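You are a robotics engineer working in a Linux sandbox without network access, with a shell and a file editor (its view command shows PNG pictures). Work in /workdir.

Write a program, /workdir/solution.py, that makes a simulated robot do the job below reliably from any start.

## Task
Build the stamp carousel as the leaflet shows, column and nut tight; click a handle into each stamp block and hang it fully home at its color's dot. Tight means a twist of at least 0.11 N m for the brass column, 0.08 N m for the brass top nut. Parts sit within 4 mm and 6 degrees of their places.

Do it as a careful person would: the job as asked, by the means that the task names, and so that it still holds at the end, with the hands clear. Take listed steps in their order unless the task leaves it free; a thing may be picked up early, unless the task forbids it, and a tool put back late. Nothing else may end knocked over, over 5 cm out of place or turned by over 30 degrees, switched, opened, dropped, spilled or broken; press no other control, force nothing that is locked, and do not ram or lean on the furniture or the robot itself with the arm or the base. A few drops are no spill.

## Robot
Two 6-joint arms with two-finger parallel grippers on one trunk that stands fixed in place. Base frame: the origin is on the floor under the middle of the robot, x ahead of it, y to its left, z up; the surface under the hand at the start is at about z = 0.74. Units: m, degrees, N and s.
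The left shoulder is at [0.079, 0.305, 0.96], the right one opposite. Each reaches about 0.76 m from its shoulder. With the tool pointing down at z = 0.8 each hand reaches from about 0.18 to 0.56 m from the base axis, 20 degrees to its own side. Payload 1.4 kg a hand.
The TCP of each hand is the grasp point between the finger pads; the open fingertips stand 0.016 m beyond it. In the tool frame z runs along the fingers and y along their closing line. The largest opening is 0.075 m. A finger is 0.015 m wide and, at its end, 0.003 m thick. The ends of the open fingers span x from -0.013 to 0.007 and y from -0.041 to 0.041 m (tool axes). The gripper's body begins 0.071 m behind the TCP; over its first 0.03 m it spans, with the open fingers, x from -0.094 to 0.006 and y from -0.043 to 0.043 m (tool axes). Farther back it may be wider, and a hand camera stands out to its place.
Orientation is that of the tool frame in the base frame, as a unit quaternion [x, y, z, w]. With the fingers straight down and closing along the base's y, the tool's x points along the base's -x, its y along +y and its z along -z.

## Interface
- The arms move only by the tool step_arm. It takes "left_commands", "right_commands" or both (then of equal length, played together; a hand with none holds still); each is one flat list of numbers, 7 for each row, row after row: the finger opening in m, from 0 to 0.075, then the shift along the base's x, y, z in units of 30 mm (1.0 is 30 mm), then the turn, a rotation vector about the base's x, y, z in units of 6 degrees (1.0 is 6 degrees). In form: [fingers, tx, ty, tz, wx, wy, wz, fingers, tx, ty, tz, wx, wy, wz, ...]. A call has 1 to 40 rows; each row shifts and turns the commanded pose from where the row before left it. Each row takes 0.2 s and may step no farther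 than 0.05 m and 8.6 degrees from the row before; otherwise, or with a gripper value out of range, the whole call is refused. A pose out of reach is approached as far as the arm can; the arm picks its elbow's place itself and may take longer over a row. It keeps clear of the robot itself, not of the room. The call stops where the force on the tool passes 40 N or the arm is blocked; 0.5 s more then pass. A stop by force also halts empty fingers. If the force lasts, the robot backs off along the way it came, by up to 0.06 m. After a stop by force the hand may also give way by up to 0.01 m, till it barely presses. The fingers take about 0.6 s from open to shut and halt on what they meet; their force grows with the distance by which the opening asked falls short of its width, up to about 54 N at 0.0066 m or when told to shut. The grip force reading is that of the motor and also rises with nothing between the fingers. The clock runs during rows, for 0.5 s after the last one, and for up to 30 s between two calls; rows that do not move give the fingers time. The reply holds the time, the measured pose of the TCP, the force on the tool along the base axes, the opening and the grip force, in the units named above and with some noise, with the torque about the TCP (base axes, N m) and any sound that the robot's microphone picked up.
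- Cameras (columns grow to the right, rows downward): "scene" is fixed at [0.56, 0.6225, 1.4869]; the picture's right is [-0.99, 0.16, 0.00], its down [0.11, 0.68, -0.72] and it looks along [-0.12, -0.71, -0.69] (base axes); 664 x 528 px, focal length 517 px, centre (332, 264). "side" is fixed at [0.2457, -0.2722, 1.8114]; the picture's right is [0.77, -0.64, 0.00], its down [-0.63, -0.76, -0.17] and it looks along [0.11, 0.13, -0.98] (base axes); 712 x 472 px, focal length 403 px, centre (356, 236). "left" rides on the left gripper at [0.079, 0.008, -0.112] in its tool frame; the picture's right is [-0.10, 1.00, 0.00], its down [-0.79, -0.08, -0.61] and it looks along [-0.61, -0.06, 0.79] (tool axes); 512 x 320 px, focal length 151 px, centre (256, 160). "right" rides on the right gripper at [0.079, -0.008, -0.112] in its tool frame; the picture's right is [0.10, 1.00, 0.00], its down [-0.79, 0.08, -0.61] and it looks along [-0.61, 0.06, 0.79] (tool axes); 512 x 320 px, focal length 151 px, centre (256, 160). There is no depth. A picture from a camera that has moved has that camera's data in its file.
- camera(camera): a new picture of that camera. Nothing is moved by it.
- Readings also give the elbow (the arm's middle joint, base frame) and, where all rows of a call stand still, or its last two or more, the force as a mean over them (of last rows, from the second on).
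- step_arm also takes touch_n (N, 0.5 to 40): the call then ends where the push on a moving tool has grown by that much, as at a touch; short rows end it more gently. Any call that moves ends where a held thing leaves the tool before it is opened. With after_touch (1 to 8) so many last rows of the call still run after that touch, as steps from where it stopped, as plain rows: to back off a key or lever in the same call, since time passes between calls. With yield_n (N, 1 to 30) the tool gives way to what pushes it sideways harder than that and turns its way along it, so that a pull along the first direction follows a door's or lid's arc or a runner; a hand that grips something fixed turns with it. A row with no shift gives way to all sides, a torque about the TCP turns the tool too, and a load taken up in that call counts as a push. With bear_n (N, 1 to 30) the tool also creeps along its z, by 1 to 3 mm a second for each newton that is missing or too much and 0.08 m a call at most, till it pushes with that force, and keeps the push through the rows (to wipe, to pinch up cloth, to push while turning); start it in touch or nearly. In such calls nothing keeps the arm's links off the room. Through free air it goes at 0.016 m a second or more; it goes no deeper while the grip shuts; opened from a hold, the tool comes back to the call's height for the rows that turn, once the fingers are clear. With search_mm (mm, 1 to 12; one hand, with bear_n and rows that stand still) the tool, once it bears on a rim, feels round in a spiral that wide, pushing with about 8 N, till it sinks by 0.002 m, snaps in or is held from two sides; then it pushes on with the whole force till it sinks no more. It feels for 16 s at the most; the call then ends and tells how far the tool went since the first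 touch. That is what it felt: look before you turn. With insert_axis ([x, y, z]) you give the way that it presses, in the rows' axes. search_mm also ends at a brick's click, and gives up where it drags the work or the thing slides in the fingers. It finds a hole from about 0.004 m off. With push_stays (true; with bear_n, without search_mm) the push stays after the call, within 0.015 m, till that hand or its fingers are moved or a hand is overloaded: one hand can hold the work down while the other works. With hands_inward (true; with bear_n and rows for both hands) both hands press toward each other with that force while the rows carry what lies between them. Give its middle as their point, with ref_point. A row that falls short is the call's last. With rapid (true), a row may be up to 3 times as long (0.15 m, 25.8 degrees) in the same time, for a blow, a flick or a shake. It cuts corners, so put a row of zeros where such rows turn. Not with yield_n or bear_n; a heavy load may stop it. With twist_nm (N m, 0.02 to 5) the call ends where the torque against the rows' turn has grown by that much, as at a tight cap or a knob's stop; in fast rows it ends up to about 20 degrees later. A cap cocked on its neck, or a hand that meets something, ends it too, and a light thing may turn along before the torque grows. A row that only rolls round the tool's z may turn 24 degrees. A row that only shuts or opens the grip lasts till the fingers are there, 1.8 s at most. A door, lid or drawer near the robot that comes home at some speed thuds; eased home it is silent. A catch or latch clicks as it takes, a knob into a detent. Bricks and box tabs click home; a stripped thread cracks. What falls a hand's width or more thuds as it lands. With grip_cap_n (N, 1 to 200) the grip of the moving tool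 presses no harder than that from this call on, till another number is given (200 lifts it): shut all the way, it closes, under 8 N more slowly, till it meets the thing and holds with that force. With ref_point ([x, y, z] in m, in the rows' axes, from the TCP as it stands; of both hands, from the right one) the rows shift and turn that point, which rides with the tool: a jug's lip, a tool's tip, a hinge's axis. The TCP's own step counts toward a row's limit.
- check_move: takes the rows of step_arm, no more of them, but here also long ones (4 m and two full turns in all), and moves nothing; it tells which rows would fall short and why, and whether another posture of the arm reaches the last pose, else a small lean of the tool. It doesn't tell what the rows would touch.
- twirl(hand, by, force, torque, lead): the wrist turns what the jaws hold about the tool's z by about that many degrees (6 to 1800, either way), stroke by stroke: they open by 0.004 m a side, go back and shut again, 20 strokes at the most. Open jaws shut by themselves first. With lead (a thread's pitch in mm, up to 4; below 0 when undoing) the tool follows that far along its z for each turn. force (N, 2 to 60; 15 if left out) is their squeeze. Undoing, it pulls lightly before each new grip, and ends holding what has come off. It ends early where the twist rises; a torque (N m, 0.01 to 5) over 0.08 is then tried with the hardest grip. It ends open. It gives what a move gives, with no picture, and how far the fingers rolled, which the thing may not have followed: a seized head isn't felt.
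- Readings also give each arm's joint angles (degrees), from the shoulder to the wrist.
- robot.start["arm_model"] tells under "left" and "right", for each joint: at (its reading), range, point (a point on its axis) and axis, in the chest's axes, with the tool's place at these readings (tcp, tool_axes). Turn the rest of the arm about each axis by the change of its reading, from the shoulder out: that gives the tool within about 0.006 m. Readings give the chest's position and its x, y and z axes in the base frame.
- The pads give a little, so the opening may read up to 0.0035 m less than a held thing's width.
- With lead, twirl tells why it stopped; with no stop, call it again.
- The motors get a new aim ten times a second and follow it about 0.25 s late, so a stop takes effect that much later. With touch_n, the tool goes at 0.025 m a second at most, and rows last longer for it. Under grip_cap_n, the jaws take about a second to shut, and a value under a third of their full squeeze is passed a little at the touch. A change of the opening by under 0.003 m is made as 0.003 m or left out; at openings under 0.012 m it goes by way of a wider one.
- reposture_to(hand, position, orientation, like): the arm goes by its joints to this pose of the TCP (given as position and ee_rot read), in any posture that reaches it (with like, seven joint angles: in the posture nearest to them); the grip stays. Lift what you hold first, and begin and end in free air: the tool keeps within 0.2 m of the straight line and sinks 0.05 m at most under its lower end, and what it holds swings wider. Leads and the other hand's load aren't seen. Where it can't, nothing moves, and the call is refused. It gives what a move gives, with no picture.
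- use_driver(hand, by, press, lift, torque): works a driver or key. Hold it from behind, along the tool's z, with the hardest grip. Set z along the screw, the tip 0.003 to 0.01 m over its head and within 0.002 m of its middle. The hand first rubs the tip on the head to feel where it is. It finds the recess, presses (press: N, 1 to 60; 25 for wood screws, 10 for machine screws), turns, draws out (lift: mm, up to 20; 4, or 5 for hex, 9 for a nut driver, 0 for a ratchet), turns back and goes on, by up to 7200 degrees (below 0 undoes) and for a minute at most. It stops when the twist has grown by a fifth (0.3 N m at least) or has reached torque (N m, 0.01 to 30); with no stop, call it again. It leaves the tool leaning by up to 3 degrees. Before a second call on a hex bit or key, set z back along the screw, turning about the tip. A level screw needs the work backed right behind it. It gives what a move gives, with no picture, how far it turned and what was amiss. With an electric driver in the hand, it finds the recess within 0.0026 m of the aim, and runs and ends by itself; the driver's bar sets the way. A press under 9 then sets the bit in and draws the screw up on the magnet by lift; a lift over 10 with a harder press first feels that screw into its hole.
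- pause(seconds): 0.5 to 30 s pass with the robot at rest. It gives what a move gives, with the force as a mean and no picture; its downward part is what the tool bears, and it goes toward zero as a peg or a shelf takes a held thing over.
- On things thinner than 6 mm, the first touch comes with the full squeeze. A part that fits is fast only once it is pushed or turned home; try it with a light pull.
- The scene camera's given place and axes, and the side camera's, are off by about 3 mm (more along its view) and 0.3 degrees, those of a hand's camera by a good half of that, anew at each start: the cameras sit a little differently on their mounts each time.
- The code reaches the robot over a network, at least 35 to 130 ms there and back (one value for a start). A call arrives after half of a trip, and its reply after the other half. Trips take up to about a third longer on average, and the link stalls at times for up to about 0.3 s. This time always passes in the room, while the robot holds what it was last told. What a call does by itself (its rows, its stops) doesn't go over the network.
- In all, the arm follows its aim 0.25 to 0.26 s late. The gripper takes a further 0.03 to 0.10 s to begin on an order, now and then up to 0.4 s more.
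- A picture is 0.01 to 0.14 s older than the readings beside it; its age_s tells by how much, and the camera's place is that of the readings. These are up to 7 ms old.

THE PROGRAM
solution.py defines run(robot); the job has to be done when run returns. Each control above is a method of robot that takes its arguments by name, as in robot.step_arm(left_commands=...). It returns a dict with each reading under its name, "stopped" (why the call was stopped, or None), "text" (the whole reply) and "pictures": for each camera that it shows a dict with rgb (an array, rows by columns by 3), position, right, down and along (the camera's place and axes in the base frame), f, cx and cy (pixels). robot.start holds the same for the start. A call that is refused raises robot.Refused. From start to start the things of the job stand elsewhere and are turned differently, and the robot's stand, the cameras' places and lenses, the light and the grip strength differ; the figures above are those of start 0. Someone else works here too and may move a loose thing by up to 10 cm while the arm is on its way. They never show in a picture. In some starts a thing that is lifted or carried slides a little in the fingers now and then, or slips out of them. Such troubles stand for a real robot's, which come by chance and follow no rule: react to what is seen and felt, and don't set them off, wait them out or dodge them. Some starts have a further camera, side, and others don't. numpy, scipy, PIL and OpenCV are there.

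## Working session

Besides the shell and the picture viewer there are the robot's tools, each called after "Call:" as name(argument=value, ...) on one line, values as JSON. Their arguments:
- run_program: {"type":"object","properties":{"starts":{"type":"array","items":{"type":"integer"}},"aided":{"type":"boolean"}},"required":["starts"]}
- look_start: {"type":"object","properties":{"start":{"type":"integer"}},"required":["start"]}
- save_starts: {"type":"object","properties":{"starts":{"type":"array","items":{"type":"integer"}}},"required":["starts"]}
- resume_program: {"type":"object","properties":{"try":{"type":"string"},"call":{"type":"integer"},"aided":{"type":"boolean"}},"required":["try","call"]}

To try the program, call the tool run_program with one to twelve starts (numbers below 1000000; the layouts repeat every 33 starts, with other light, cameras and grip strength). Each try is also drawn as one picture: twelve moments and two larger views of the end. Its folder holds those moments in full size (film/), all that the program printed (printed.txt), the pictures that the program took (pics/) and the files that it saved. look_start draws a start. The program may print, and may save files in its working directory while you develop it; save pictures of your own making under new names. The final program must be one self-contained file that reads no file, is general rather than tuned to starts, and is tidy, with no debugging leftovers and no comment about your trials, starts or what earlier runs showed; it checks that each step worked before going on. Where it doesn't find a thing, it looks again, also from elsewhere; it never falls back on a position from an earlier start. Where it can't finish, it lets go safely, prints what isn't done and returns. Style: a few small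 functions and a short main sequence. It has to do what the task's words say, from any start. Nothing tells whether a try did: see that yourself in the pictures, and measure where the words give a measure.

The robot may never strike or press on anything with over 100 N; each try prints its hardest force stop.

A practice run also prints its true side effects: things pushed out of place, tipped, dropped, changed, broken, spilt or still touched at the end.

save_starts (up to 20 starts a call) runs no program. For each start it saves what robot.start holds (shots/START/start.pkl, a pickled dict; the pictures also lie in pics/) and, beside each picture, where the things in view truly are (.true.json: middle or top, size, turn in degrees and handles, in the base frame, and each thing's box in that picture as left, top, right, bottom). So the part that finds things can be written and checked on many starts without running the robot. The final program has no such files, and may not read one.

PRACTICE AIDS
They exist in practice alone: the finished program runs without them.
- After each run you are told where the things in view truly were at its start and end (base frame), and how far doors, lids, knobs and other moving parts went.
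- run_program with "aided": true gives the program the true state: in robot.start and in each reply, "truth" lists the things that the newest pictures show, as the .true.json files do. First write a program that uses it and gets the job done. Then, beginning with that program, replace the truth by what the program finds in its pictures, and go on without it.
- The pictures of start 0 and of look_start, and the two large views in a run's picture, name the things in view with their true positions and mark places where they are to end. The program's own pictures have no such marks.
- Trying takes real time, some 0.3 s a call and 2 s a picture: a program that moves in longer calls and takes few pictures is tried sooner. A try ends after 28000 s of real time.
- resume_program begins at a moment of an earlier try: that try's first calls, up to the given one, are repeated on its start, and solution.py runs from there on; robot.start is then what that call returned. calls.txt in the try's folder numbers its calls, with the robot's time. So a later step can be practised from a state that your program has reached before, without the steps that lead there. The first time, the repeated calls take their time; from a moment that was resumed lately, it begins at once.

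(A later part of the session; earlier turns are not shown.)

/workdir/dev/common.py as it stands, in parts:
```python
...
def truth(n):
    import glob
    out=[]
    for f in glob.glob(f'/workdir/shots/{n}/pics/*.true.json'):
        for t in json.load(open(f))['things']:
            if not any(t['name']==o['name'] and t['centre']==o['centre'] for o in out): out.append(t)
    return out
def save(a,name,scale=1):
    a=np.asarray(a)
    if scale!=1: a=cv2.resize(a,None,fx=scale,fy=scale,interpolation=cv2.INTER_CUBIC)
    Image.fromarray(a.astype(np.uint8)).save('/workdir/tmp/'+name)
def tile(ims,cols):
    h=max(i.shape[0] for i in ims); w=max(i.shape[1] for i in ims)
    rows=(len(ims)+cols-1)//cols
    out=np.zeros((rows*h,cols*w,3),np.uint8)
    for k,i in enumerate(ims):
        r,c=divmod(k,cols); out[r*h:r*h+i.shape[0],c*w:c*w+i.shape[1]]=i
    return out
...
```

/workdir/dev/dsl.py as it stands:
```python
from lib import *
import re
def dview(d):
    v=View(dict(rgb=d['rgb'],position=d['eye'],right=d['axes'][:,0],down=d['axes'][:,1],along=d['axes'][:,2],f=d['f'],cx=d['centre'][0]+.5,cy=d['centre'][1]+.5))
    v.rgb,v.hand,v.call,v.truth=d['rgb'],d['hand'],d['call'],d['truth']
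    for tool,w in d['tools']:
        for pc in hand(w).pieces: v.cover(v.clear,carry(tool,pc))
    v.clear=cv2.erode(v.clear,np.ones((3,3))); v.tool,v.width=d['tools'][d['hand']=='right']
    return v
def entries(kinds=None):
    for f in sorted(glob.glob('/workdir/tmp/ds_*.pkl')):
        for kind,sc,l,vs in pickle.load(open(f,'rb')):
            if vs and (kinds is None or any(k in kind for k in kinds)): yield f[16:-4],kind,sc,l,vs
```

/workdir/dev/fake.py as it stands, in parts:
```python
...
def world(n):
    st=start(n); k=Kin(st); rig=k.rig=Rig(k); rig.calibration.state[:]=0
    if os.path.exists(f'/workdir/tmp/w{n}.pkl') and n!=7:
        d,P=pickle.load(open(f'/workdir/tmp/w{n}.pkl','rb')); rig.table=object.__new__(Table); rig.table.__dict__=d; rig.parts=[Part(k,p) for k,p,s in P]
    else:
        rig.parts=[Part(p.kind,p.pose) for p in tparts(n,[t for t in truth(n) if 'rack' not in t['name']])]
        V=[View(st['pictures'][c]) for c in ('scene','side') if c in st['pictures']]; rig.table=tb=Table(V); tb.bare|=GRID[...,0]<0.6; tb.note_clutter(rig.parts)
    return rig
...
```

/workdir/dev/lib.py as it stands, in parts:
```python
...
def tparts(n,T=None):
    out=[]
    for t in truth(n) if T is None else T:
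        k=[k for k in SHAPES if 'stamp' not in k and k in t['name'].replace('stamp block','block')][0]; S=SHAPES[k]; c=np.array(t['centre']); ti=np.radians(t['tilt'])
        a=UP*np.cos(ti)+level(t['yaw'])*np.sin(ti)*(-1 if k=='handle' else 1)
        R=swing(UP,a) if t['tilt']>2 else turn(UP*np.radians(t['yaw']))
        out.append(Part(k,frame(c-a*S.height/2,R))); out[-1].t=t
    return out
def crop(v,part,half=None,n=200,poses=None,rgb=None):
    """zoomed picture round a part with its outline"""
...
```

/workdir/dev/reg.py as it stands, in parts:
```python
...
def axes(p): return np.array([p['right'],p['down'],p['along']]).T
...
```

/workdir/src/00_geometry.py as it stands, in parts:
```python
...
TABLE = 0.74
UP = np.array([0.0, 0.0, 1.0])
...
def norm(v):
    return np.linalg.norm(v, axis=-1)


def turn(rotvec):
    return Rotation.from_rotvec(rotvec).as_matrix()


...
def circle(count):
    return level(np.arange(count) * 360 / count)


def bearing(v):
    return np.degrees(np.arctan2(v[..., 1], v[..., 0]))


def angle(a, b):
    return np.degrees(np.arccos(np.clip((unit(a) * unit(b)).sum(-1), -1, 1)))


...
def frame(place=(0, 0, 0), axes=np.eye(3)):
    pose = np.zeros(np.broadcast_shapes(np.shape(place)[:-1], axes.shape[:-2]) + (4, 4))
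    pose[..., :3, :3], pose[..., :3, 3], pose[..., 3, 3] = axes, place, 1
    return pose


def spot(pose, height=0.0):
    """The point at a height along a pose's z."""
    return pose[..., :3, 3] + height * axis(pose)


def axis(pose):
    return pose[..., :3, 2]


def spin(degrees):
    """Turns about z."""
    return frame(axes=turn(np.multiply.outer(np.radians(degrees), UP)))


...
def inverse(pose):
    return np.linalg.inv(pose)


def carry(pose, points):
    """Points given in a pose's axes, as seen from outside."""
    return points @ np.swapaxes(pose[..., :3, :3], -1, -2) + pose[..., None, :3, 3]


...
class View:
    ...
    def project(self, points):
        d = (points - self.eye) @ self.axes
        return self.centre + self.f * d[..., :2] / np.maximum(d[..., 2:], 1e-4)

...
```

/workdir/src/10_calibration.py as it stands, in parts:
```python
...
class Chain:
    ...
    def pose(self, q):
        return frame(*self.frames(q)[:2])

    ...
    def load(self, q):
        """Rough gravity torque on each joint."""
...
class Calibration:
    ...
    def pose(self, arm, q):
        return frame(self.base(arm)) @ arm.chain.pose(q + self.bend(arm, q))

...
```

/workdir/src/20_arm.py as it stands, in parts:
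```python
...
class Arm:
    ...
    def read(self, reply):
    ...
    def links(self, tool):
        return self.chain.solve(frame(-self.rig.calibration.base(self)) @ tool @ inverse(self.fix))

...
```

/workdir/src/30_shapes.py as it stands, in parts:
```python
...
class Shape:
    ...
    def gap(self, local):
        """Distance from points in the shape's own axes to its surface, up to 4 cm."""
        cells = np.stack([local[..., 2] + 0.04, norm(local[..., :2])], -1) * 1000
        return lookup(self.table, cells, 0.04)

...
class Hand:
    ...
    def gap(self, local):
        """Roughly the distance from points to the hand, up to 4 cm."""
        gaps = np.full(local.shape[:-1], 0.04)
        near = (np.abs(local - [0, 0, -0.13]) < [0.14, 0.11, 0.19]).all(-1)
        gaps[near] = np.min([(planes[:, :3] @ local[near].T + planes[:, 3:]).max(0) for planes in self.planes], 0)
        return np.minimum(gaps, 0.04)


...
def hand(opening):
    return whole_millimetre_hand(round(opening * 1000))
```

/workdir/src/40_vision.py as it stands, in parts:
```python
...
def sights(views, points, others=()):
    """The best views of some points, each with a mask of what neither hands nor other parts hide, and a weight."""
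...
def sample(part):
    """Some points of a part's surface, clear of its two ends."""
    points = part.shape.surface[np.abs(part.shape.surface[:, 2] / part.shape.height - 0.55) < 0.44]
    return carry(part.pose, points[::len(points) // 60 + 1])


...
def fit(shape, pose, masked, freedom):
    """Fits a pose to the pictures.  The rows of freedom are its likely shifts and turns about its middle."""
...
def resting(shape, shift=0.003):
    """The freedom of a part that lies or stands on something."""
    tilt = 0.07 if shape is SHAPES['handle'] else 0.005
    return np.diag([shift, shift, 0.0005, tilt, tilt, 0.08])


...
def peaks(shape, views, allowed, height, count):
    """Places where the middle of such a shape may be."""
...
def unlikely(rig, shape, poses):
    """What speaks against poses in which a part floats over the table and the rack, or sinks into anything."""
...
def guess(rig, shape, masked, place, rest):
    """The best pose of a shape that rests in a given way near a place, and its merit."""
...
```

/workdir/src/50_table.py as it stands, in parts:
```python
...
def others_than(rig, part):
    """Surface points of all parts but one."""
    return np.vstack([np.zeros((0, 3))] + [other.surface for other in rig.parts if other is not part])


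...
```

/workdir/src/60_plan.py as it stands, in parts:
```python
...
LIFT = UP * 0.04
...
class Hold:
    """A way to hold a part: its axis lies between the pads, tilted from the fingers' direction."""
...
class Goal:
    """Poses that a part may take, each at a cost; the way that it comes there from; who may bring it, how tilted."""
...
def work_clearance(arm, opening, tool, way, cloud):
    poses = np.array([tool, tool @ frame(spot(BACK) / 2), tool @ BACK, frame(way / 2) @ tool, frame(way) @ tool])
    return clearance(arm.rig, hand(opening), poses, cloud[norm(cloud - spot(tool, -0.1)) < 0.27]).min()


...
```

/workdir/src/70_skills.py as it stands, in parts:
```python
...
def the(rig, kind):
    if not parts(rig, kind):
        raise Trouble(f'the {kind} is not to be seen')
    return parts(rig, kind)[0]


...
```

```bash
cd /workdir; cat > dev/w4.py <<'E'
import sys; sys.argv=sys.argv[:1]
exec(open('/workdir/dev/fake.py').read())
rig=world(21); col=the(rig,'column')
cloud=others_than(rig,col); res=[]
G=Goal(col.pose @ spin(bearing(col.pose[2, :3])) @ spin(np.arange(0,360,5)))
for arm,st,tilt,x,z,skew in product(rig.arms,((13,27,18),(30,44,17.6)),(45,40,37,33,-135,-140,-143,-147),(-.001,),(.011,.014),(0,15,-15,30,-30,45,-45,55,-55)):
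    h=Hold(st,tilt,np.array([x,0,z]),0.01 if skew==0 else 0.03)
    m=h.mount@frame(UP*h.height,turn(np.radians([skew,0,0])))@frame(-UP*h.height)
    g=col.shape.gap(carry(inverse(m),hand(h.opening).surface)).min()
    g2=hand(h.width+0.002).gap(carry(h.mount,col.shape.surface)).min()
    tools=G.poses@inverse(m); low=carry(tools, hand(h.opening).corners)[..., 2].min(-1)-TABLE
    wr=carry(tools,np.array([[-0.044,0,-0.2]]))[:,0]
    room=arm.room(tools)
    for t,l,r in zip(tools,low,room):
        if l>0 and r>-80: res.append((-r,arm.name,st,tilt,x,z,skew,'low %.1f gap %.1f %.1f'%(l*1e3,g*1e3,g2*1e3),'lean %.0f'%(angle(axis(t),-UP)),np.degrees(arm.links(t)).round(0), 'hc %.1f'%h.cost,'cl %.1f'%(1e3*work_clearance(arm,h.opening,t,LIFT,cloud))))
for r in sorted(res,key=lambda r:r[0])[:25]: print('%.1f'%-r[0],*r[1:])
E
python dev/w4.py; diff <(cat old/src_run031/[0-8]*.py) <(cat src/[0-8]*.py); grep -n "handle" runs/031_start31/notes.txt | sed -n 1,12p | cut -c1-150; sed -n 1,75p src/10_calibration.py
```

```text
-19.3 right (13, 27, 18) -135 -0.001 0.014 -30 low 3.4 gap 16.9 -3.3 lean 44 [  36.   88.   28.   33.  122. -137.] hc 3.3 cl -0.9
-19.4 right (13, 27, 18) -135 -0.001 0.011 -30 low 1.2 gap 16.4 -4.0 lean 44 [  36.   89.   25.   34.  122. -137.] hc 2.4 cl -3.9
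-21.0 right (30, 44, 17.6) -135 -0.001 0.014 -30 low 2.9 gap 7.2 -5.0 lean 44 [  34.   90.   25.   34.  122. -139.] hc 3.3 cl -11.3
-21.1 right (30, 44, 17.6) -135 -0.001 0.011 -30 low 0.8 gap 6.5 -5.0 lean 44 [  34.   92.   20.   36.  121. -139.] hc 2.4 cl -11.5
-22.2 left (13, 27, 18) -135 -0.001 0.014 -55 low 1.6 gap 8.0 -3.3 lean 36 [  34.   88.   23.   39.  111. -140.] hc 3.3 cl -5.4
-23.2 left (13, 27, 18) -140 -0.001 0.014 -55 low 1.0 gap 8.1 -3.6 lean 41 [  35.   82.   38.   26.  115. -141.] hc 3.3 cl -6.2
-23.9 left (13, 27, 18) -143 -0.001 0.014 -55 low 0.2 gap 8.2 -3.6 lean 44 [  36.   81.   43.   19.  117. -142.] hc 3.3 cl -6.6
-24.2 left (13, 27, 18) -135 -0.001 0.014 -55 low 3.1 gap 8.0 -3.3 lean 40 [  35.   86.   30.   32.  116. -142.] hc 3.3 cl -5.9
-24.3 left (13, 27, 18) -135 -0.001 0.011 -55 low 0.8 gap 6.2 -4.0 lean 40 [  35.   87.   28.   33.  116. -142.] hc 2.4 cl -5.9
-25.9 left (13, 27, 18) -135 -0.001 0.014 15 low 0.9 gap 19.7 -3.3 lean 42 [ 19.  80.  45.  20.  66. 144.] hc 3.3 cl -5.7
-26.5 left (13, 27, 18) -135 -0.001 0.014 -55 low 2.2 gap 8.0 -3.3 lean 44 [  36.   85.   34.   27.  120. -145.] hc 3.3 cl -5.8
-26.5 left (30, 44, 17.6) -135 -0.001 0.014 15 low 0.5 gap 14.3 -5.0 lean 42 [ 19.  88.  28.  28.  66. 145.] hc 3.3 cl -4.8
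-26.7 left (13, 27, 18) -135 -0.001 0.011 -55 low 0.0 gap 6.2 -4.0 lean 44 [  36.   86.   32.   28.  120. -145.] hc 2.4 cl -5.8
-28.1 left (13, 27, 18) -135 -0.001 0.014 15 low 3.6 gap 19.7 -3.3 lean 44 [ 18.  82.  40.  23.  62. 146.] hc 3.3 cl -4.6
-28.2 left (13, 27, 18) -135 -0.001 0.011 15 low 1.5 gap 19.1 -4.0 lean 44 [ 18.  83.  38.  24.  62. 146.] hc 2.4 cl -5.4
-32.2 left (30, 44, 17.6) -135 -0.001 0.014 -45 low 0.0 gap 3.7 -5.0 lean 37 [  33.   84.   33.   29.  104. -150.] hc 3.3 cl -3.8
-32.6 left (13, 27, 18) -135 -0.001 0.014 -45 low 0.5 gap 13.6 -3.3 lean 37 [  32.   76.   49.   20.  104. -151.] hc 3.3 cl 1.1
-34.5 left (30, 44, 17.6) -135 -0.001 0.014 -45 low 2.1 gap 3.7 -5.0 lean 40 [  34.   83.   37.   24.  109. -153.] hc 3.3 cl -5.7
-34.8 left (13, 27, 18) -135 -0.001 0.014 -45 low 2.5 gap 13.6 -3.3 lean 40 [  33.   76.   51.   16.  109. -153.] hc 3.3 cl 2.8
-34.9 left (13, 27, 18) -135 -0.001 0.011 -45 low 0.2 gap 12.1 -4.0 lean 40 [  33.   77.   50.   17.  109. -153.] hc 2.4 cl -0.2
-35.9 right (13, 27, 18) -135 -0.001 0.014 -45 low 2.7 gap 13.6 -3.3 lean 44 [  33.   74.   59.    8.  112. -154.] hc 3.3 cl -1.2
-36.0 right (13, 27, 18) -135 -0.001 0.011 -45 low 0.5 gap 12.1 -4.0 lean 44 [  33.   75.   58.    8.  112. -154.] hc 2.4 cl -4.2
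-36.5 right (13, 27, 18) -135 -0.001 0.014 -45 low 2.5 gap 13.6 -3.3 lean 40 [  33.   76.   51.   18.  113. -155.] hc 3.3 cl 2.8
-36.6 right (13, 27, 18) -135 -0.001 0.011 -45 low 0.2 gap 12.1 -4.0 lean 40 [  33.   77.   50.   19.  113. -155.] hc 2.4 cl -0.2
-37.0 right (13, 27, 18) -135 -0.001 0.014 -45 low 0.5 gap 13.6 -3.3 lean 37 [  33.   80.   40.   30.  114. -155.] hc 3.3 cl 1.1
769c769
<                     [(12.3, 90), (52, 0), (12.3, 82), (12.3, 101), (36, 45), (27.3, 90), (12, 180)]),
---
>                     [(12.3, 90), (36, 45), (52, 0), (12.3, 82), (12, 180), (12.3, 101), (27.3, 90)]),
144:===== click a handle into the orange block call 393 t 742.6
145:  #393 t=743 route handle cost 2.5 R s11 tilt105 at[-4.0 11.0] o32 c1.1 | L s47 tilt0 at[-4.0 5.0] o41 c1.1 (1.5s)
146:  #393 t=743 route handle cost 2.9 R s11 tilt-90 at[-4.0 8.0] o32 c1.0 | L s47 tilt0 at[-4.0 5.0] o41 c1.1 (0.3s)
147:  #393 t=743 route handle cost 30.0  (0.7s)
148:  #393 t=743 route handle cost 2.5 R s11 tilt-90 at[-4.0 11.0] o32 c1.1 | L s47 tilt0 at[-4.0 5.0] o41 c1.1 (0.2s)
149:  #393 t=743 route handle cost 10.3 R s11 tilt-120 at[-8.0 14.0] o32 c3.8 | L s47 tilt0 at[-4.0 5.0] o41 c1.1 (2.2s)
150:  #393 t=743 route handle cost 2.5 R s11 tilt105 at[-4.0 11.0] o32 c1.1 | L s47 tilt0 at[-4.0 5.0] o41 c1.1 (0.3s)
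151:#393 t=743 pick R handle
152:  #396 meas handle sc 0.63 d[-0.4 1.4 -0.1] r0.8 at [546.9 -240.3 753.5] true-[1.1 -0.4 0.9] tilt 91.1/90 
153:  #398 meas handle sc 0.56 d[-1.4 0.3 -0.2] r2.4 at [545.6 -239.9 755.2] true-[-0.2 -0.1 1.4] tilt 93.5/90 
162:  #424 meas handle sc 0.63 d[0.1 1.0 0.2] r0.3 at [286.1 -262.4 752.7] true-[0.3 -2.9 0.7] tilt 90.1/90 
163:  #424 meas handle sc 0.67 d[-0.1 0.4 0.2] r0.3 at [439.7 -183.9 746.9] true-[-0.3 -2.3 -0.0] tilt 82.1/82 

# ---------------------------------------------------------------- arm model and its calibration

JOINTS = [0, 1, 3, 4, 5, 6]
OFFSET = np.radians([[0.4, -0.4, 0.6, 0.0, 1.0, 0.0], [0.5, 0.7, 0.7, 2.2, 2.0, 2.5]])      # mean and doubt
FLEX = np.radians([[0.0, 0.05, -0.04, 0.45, 1.0, 0.1], [0.001, 0.02, 0.05, 0.1, 0.2, 0.2]])     # per N m
WORKING = np.radians([15.0, 30.0, 95.0, 55.0, 90.0, 0.0])


class Chain:
    """Forward and inverse kinematics of one arm, in radians."""

    def __init__(self, model, chest):
        self.zero = np.radians(model['at'])[JOINTS]
        self.limits = np.radians(model['range'])[JOINTS].T
        self.points = np.array(model['point'])[JOINTS] + chest
        self.axes = unit(np.array(model['axis'])[JOINTS])
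        self.tcp = np.array(model['tcp']) + chest
        self.tool = turn(rotvec(np.array(model['tool_axes']).T))
        tcp, tool, points, axes = self.frames(np.radians([0, 0, 90, 0, 90, 0]))
        wrist = at_height(points[4], points[3, 2])
        self.root, self.mirror = at_height(points[0], points[1, 2]), np.sign(axes[0, 2])
        self.shoulder, self.upper = norm(points[1] - self.root), norm(points[2] - points[1])
        self.fore, self.link, self.lever = points[3] - points[2], norm(wrist - points[3]), (tcp - wrist) @ tool

    def frames(self, q):
        """The tool's place and axes, and a point on each joint's axis with its direction."""
        R, t, points, axes = np.eye(3), np.zeros(3), [], []
        for point, axis, step in zip(self.points, self.axes, turn(self.axes * (q - self.zero)[:, None])):
            points.append(R @ point + t)
            axes.append(R @ axis)
            R = R @ step
            t = points[-1] - R @ point
        return R @ self.tcp + t, R @ self.tool, np.array(points), np.array(axes)

    def pose(self, q):
        return frame(*self.frames(q)[:2])

    def solve(self, tool):
        """The joint angles for tool poses; nan where they are out of reach."""
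        x, y, z = np.moveaxis(tool[..., :3, :3], -1, 0)
        wrist = spot(tool) - tool[..., :3, :3] @ self.lever - self.root
        outward = level(bearing(wrist))
        dip = np.arctan2(-z[..., 2], (z * outward).sum(-1))
        far = norm(wrist[..., :2]) - self.shoulder - self.link * np.cos(dip)
        high = wrist[..., 2] + self.link * np.sin(dip)
        span, upper, fore = np.hypot(far, high), self.upper, norm(self.fore)
        with np.errstate(invalid='ignore'):
            lift = np.pi / 2 - np.arctan2(high, far) - np.arccos((upper ** 2 + span ** 2 - fore ** 2) / (2 * upper * span))
            elbow = np.arccos((span ** 2 - upper ** 2 - fore ** 2) / (2 * upper * fore)) + np.arctan2(*self.fore[::-2])
        over = np.sin(dip)[..., None] * outward + np.cos(dip)[..., None] * UP
        aside = np.arcsin(np.clip((np.cross(z, UP) * outward).sum(-1), -1, 1))
        roll = np.arctan2((y * over).sum(-1), -(x * over).sum(-1))
        return np.stack([self.mirror * np.radians(bearing(wrist)), lift, elbow, dip - lift - elbow + np.pi / 2,
                         np.pi / 2 - self.mirror * aside, self.mirror * roll], -1)

    def load(self, q):
        """Rough gravity torque on each joint."""
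        p, R, points, axes = self.frames(q)
        centres = np.array([points[0], (points[1] + points[2]) / 2, (points[2] + points[3]) / 2,
                            points[4], points[5], p + R @ [-0.035, 0, -0.1]])
        weights = 9.8 * np.array([0, 1.3, 1.0, 0.45, 0.4, 0.7])
        levers = (weights[None, :, None] * (centres[None] - points[:, None]) * np.triu(np.ones((6, 6)))[..., None])
        return (np.cross(levers.sum(1), -UP) * axes).sum(1)


class Grain:
    """The table's wood grain as the scene camera shows it from above."""
    CELL = 0.002

    def __init__(self, view):
        self.eye = view.eye.copy()
        grid = self.grid([0.15, -0.95], [0.95, 0.85])
        self.corner = grid[0, 0, :2]
        self.layers = np.zeros(grid.shape[:2] + (4,), np.float32)
```

```bash
cd /workdir; sed -i 's/(45,40,37,33,-135,-140,-143,-147)/(-45,-40,-37,130,135,140,143)/; s/(0,15,-15,30,-30,45,-45,55,-55)/(0,20,-20,35,-35)/' dev/w4.py; python dev/w4.py
```

```text
13.7 left (13, 27, 18) 143 -0.001 0.014 0 low 0.8 gap 4.7 -1.3 lean 54 [ 28.  72.  56.  -3.  87. -27.] hc 5.3 cl 2.0
12.5 left (13, 27, 18) 143 -0.001 0.014 0 low 2.5 gap 4.7 -1.3 lean 53 [ 27.  73.  53.   1.  84. -24.] hc 5.3 cl 1.0
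12.1 left (13, 27, 18) 143 -0.001 0.014 20 low 3.3 gap 17.1 -1.3 lean 54 [28. 74. 52.  1. 95. -3.] hc 4.8 cl 8.2
11.8 left (13, 27, 18) 143 -0.001 0.011 0 low 0.7 gap 5.2 -1.3 lean 53 [ 27.  74.  52.   2.  84. -24.] hc 4.0 cl 1.0
11.5 left (13, 27, 18) 140 -0.001 0.014 0 low 0.8 gap 4.9 -1.2 lean 51 [ 28.  74.  51.   4.  89. -27.] hc 5.4 cl 2.0
11.5 left (13, 27, 18) 143 -0.001 0.011 20 low 1.5 gap 16.7 -1.3 lean 54 [28. 75. 51.  1. 95. -3.] hc 3.5 cl 3.7
11.1 left (13, 27, 18) 143 -0.001 0.014 0 low 4.2 gap 4.7 -1.3 lean 52 [ 25.  74.  50.   4.  80. -21.] hc 5.3 cl -0.3
10.8 left (13, 27, 18) 140 -0.001 0.014 20 low 1.1 gap 17.2 -1.2 lean 53 [29. 75. 49.  4. 99. -6.] hc 4.8 cl 2.7
10.7 left (13, 27, 18) 143 -0.001 0.014 20 low 7.6 gap 17.1 -1.3 lean 52 [27. 75. 49.  5. 91.  0.] hc 4.8 cl 19.0
10.4 left (13, 27, 18) 143 -0.001 0.011 0 low 2.4 gap 5.2 -1.3 lean 52 [ 25.  75.  48.   5.  80. -21.] hc 4.0 cl -0.3
10.0 left (13, 27, 18) 140 -0.001 0.014 0 low 2.5 gap 4.9 -1.2 lean 50 [ 27.  75.  47.   8.  85. -24.] hc 5.4 cl 6.2
10.0 left (13, 27, 18) 143 -0.001 0.011 20 low 5.7 gap 16.7 -1.3 lean 52 [27. 76. 47.  6. 91.  0.] hc 3.5 cl 14.3
9.5 left (13, 27, 18) 143 -0.001 0.014 0 low 6.1 gap 4.7 -1.3 lean 52 [ 24.  76.  46.   8.  76. -18.] hc 5.3 cl -1.7
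9.3 left (13, 27, 18) 140 -0.001 0.014 20 low 4.3 gap 17.2 -1.2 lean 51 [28. 76. 45.  9. 95. -2.] hc 4.8 cl 10.8
9.2 left (13, 27, 18) 140 -0.001 0.011 0 low 0.6 gap 5.4 -1.3 lean 50 [ 27.  76.  45.   9.  85. -24.] hc 4.0 cl 1.4
9.1 left (30, 44, 17.6) 143 -0.001 0.014 0 low 0.4 gap 10.1 1.3 lean 54 [ 28.  78.  45.   3.  88. -27.] hc 5.3 cl 0.9
9.0 left (13, 27, 18) 143 -0.001 0.014 20 low 5.0 gap 17.1 -1.3 lean 50 [26. 76. 44.  9. 87.  3.] hc 4.8 cl 12.5
8.7 left (13, 27, 18) 143 -0.001 0.011 0 low 4.2 gap 5.2 -1.3 lean 52 [ 24.  77.  44.   9.  76. -18.] hc 4.0 cl -1.7
8.6 left (13, 27, 18) 143 -0.001 0.014 35 low 7.3 gap 13.8 -1.3 lean 52 [ 30.  77.  43.   9. 106.  12.] hc 4.8 cl 13.8
8.5 left (13, 27, 18) 140 -0.001 0.011 20 low 2.4 gap 16.8 -1.3 lean 51 [28. 77. 43.  9. 95. -2.] hc 3.5 cl 6.0
8.2 left (13, 27, 18) 140 -0.001 0.014 0 low 4.2 gap 4.9 -1.2 lean 49 [ 26.  77.  43.  12.  81. -21.] hc 5.4 cl 5.9
8.2 left (13, 27, 18) 143 -0.001 0.011 20 low 3.1 gap 16.7 -1.3 lean 50 [26. 77. 42. 10. 87.  3.] hc 3.5 cl 7.7
7.7 left (13, 27, 18) 143 -0.001 0.011 35 low 5.5 gap 14.0 -1.3 lean 52 [ 30.  78.  41.  10. 105.  12.] hc 3.5 cl 13.7
7.5 left (13, 27, 18) 143 -0.001 0.014 0 low 7.9 gap 4.7 -1.3 lean 52 [ 23.  78.  41.  12.  72. -15.] hc 5.3 cl -3.1
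7.5 left (30, 44, 17.6) 143 -0.001 0.014 0 low 2.0 gap 10.1 1.3 lean 53 [ 27.  79.  41.   7.  84. -23.] hc 5.3 cl 5.1
```

```bash
cd /workdir; cat dev/s8.py; grep -n "handle" runs/031_start31/notes.txt | grep -E "meas handle" | awk '{print}' | grep -E "/0 |FAILED" | head -8 | cut -c1-170; grep TROUBLE runs/031_start31/notes.txt; python dev/s8.py 031_start31:22:0.5:-0.3 031_start13:699:0.275:-0.17; cat tmp/s7_*.txt | grep -E "^031_start(4|5|6|7|8|11)"
```

```text
from dsl import *
ims=[]
for a in sys.argv[1:]:
    run,j,x,y=a.split(':'); td,S=pickle.load(open(f'/workdir/tmp/sv_{run}.pkl','rb')); tb=object.__new__(Table); tb.__dict__=td
    _,ds,T=[s for s in S if s[0]==int(j)][0]; V=[dview(dict(d,hand='left' if d['hand']=='scene' else d['hand'])) for d in ds]
    t=min([t for t in T if 'handle' in t['name']],key=lambda t:norm(np.subtract(t['centre'][:2],[float(x),float(y)]))); print(t)
    p=tparts(0,[t])[0]; known=[p for p in tparts(0,[t for t in T if any(k in t['name'] for k in ('block','wheel','foot','nut'))])]
    F=search('handle',6,V,tb,known); print([(np.round(spot(f.pose,.0295),3),round(f.score,2),round(unlikely(tb,f.shape,f.pose),2)) for f in F])
    M=sights(V,sample(p),[]); pose,s=fit(p.shape,p.pose,M,resting(p.shape)); print('from truth',s,unlikely(tb,p.shape,pose),unlikely(tb,p.shape,p.pose))
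    for v,_,_ in M:
        ims.append(crop(v,p,0.07,250,[(pose,(0,255,0))]+[(f.pose,(255,0,255)) for f in F]))
        for c in v.project(carry(tb.rack,np.array([[x,y,1] for x in np.linspace(-1,1,30) for y in (-1,1)]+[[y,x,1] for x in np.linspace(-1,1,50) for y in (-1,1)])*tb.RACK)):
            cc=spot(p.pose,.0295); u=v.project(cc); h=0.07*v.f/((cc-v.eye)@v.axes[:,2]); q=(c-u)*125/h+125
            if (q>0).all() and (q<249).all(): ims[-1][int(q[1]),int(q[0])]=(0,255,255)
    ims+=[ims[-1]*0]*(4-len(M))
save(tile(ims,4),'n1.png')
175:  #434 meas handle sc 0.64 d[0.0 0.0 0.0] r0.0 in hand [-3.7 0.0 8.1] a[ 1.  0. -0.] true-[-1.0 -3.6 -0.4] tilt 88.9/89 FAILED
214:  #526 meas handle sc 0.60 d[0.0 0.0 0.0] r0.0 in hand [-4.4 0.0 4.6] a[-0.17  0.   -0.99] true-[0.6 0.4 1.0] tilt 0.5/1 FAILED
257:  #676 meas handle sc 0.52 d[0.0 0.0 0.0] r0.0 in hand [-3.1 0.5 15.1] a[-0.97 -0.    0.25] true-[-0.9 -3.1 0.4] tilt 70.7/69 FAILED
364:  #882 meas handle sc 0.64 d[14.4 -0.8 1.3] r9.2 at [541.1 -303.5 736.2] true-[28.3 -5.2 -6.8] tilt 28.4/0 
365:  #884 meas handle sc 0.66 d[-8.3 0.4 0.6] r20.1 at [517.7 -299.3 731.7] true-[14.4 -3.4 -8.1] tilt 8.5/0 
TROUBLE the right hand missed its hold
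TROUBLE the left arm stopped: stopped in row 7 (left hand): the held thing left the tool; the commanded pose is now the measured one
{'name': 'stamp handle', 'centre': [0.499, -0.296, 0.769], 'size': [0.025, 0.025, 0.059], 'yaw': 115.0, 'tilt': 0, 'foot_top_z': [0.74, 0.799]}
031_start4 22 6 / 6 0.66 0.56 0.74 0.72 0.65 0.63 28s
031_start5 22 6 / 6 0.63 0.56 0.63 0.50 0.47 0.58 50sTraceback (most recent call last):
  File "/workdir/dev/s8.py", line 8, in <module>
    F=search('handle',6,V,tb,known); print([(np.round(spot(f.pose,.0295),3),round(f.score,2),round(unlikely(tb,f.shape,f.pose),2)) for f in F])
TypeError: search() takes 4 positional arguments but 5 were given
```

```bash
cd /workdir; cat > dev/s8.py <<'E'
from dsl import *
ims=[]
class G: pass
for a in sys.argv[1:]:
    run,j,x,y=a.split(':'); td,S=pickle.load(open(f'/workdir/tmp/sv_{run}.pkl','rb')); tb=object.__new__(Table); tb.__dict__=td
    _,ds,T=[s for s in S if s[0]==int(j)][0]; V=[dview(dict(d,hand='left' if d['hand']=='scene' else d['hand'])) for d in ds]
    t=min([t for t in T if 'handle' in t['name']],key=lambda t:norm(np.subtract(t['centre'][:2],[float(x),float(y)]))); print(t)
    p=tparts(0,[t])[0]; rig=G(); rig.table=tb; rig.parts=[]; sh=p.shape
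    M=sights(V,sample(p),[]); pose,s=fit(p.shape,p.pose,M,resting(p.shape)); print('from truth',s,unlikely(rig,sh,pose[None]),unlikely(rig,sh,p.pose[None]),spot(pose))
    F=[]
    for rest in sh.rests:
        P=peaks(sh,V,tb.top,rest[0],9); place=min(P,key=lambda q:norm((q-p.middle)[:2])); m,g=guess(rig,sh,sights(V,place+circle(8)*sh.radius),place,rest); F.append((m,g))
        print(rest,'peak',[i for i in range(len(P)) if P[i] is place or (P[i]==place).all()],np.round((place-p.middle)*1e3),'merit %.2f'%m,'unl',unlikely(rig,sh,g[None]))
    for v,_,_ in M:
        ims.append(crop(v,p,0.07,250,[(pose,(0,255,0)),(max(F,key=lambda e:e[0])[1],(255,0,255))]))
        for c in v.project(carry(tb.rack,np.array([[x,y,1] for x in np.linspace(-1,1,30) for y in (-1,1)]+[[y,x,1] for x in np.linspace(-1,1,50) for y in (-1,1)])*tb.RACK)):
            cc=spot(p.pose,.0295); u=v.project(cc); h=0.07*v.f/((cc-v.eye)@v.axes[:,2]); q=(c-u)*125/h+125
            if (q>0).all() and (q<249).all(): ims[-1][int(q[1]),int(q[0])]=(0,255,255)
    ims+=[ims[-1]*0]*(4-len(M))
save(tile(ims,4),'n1.png')
E
python dev/s8.py 031_start31:22:0.5:-0.3 031_start13:699:0.275:-0.17
```

```text
{'name': 'stamp handle', 'centre': [0.499, -0.296, 0.769], 'size': [0.025, 0.025, 0.059], 'yaw': 115.0, 'tilt': 0, 'foot_top_z': [0.74, 0.799]}
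from truth 0.564266507088664 [0.189] [0.154] [ 0.5   -0.298  0.741]
(12.3, 90) peak [3] [ 87.  48. -34.] merit 0.70 unl [0.]
(36, 45) peak [0] [  3.  -4. -11.] merit 0.26 unl [0.051]
(52, 0) peak [0] [3. 0. 5.] merit 0.24 unl [0.319]
(12.3, 82) peak [3] [ 87.  48. -34.] merit 0.62 unl [0.]
(12, 180) peak [3] [ 87.  48. -35.] merit 0.46 unl [0.]
(12.3, 101) peak [3] [ 87.  48. -34.] merit 0.63 unl [0.]
(27.3, 90) peak [7] [ 91.  52. -19.] merit -0.06 unl [0.371]
{'name': 'stamp handle', 'centre': [0.294, -0.13, 0.769], 'size': [0.025, 0.025, 0.059], 'yaw': 131.0, 'tilt': 180, 'foot_top_z': [0.74, 0.799]}
from truth 0.4393179714517011 [0.] [0.] [ 0.293 -0.13   0.799]
(12.3, 90) peak [2] [-0. -2.  1.] merit 0.50 unl [0.]
(36, 45) peak [7] [120. 198.  24.] merit 0.20 unl [0.051]
(52, 0) peak [7] [ 60. 262.  40.] merit -0.13 unl [0.319]
(12.3, 82) peak [2] [-0. -2.  1.] merit 0.49 unl [0.]
(12, 180) peak [2] [-0. -2.  0.] merit 0.51 unl [0.]
(12.3, 101) peak [2] [-0. -2.  1.] merit 0.45 unl [0.]
(27.3, 90) peak [3] [-0.  6. 16.] merit 0.17 unl [0.039]
```

View /workdir/tmp/n1.png

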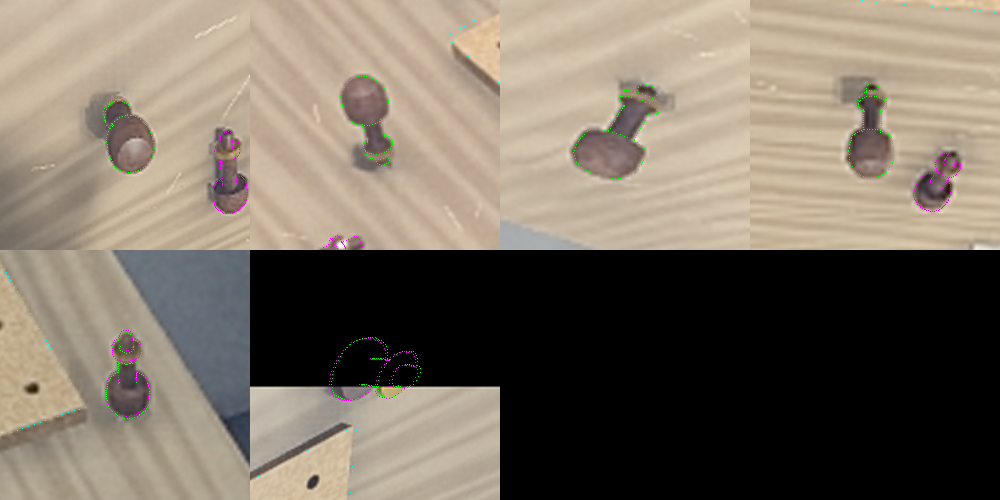

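```bash
cd /workdir; (python dev/ds1.py 031_start8 031_start7 031_start12 > tmp/o1.txt 2>&1 &); python dev/ds1.py 031_start13 031_start11 031_start15 2>&1; cat tmp/o1.txt; python - <<'E'
import sys; sys.path.insert(0,'/workdir/dev')
from common import *
for n in range(33):
    print(n,[(t['tilt'],t['foot_top_z'][0]) for t in truth(n) if 'handle' in t['name'] and not (80<t['tilt']<105 and t['foot_top_z'][0]<0.745) and not (t['tilt']<3 and t['foot_top_z'][0]>0.743)],end='; ')
E
```

```text
031_start13 78
031_start11 108
031_start15 95
031_start8 95
031_start7 100
031_start12 95
0 []; 1 []; 2 []; 3 []; 4 []; 5 []; 6 []; 7 []; 8 []; 9 []; 10 []; 11 []; 12 []; 13 []; 14 []; 15 []; 16 []; 17 []; 18 []; 19 []; 20 []; 21 []; 22 []; 23 []; 24 []; 25 []; 26 []; 27 []; 28 []; 29 []; 30 []; 31 [(0, 0.74)]; 32 []; 
```

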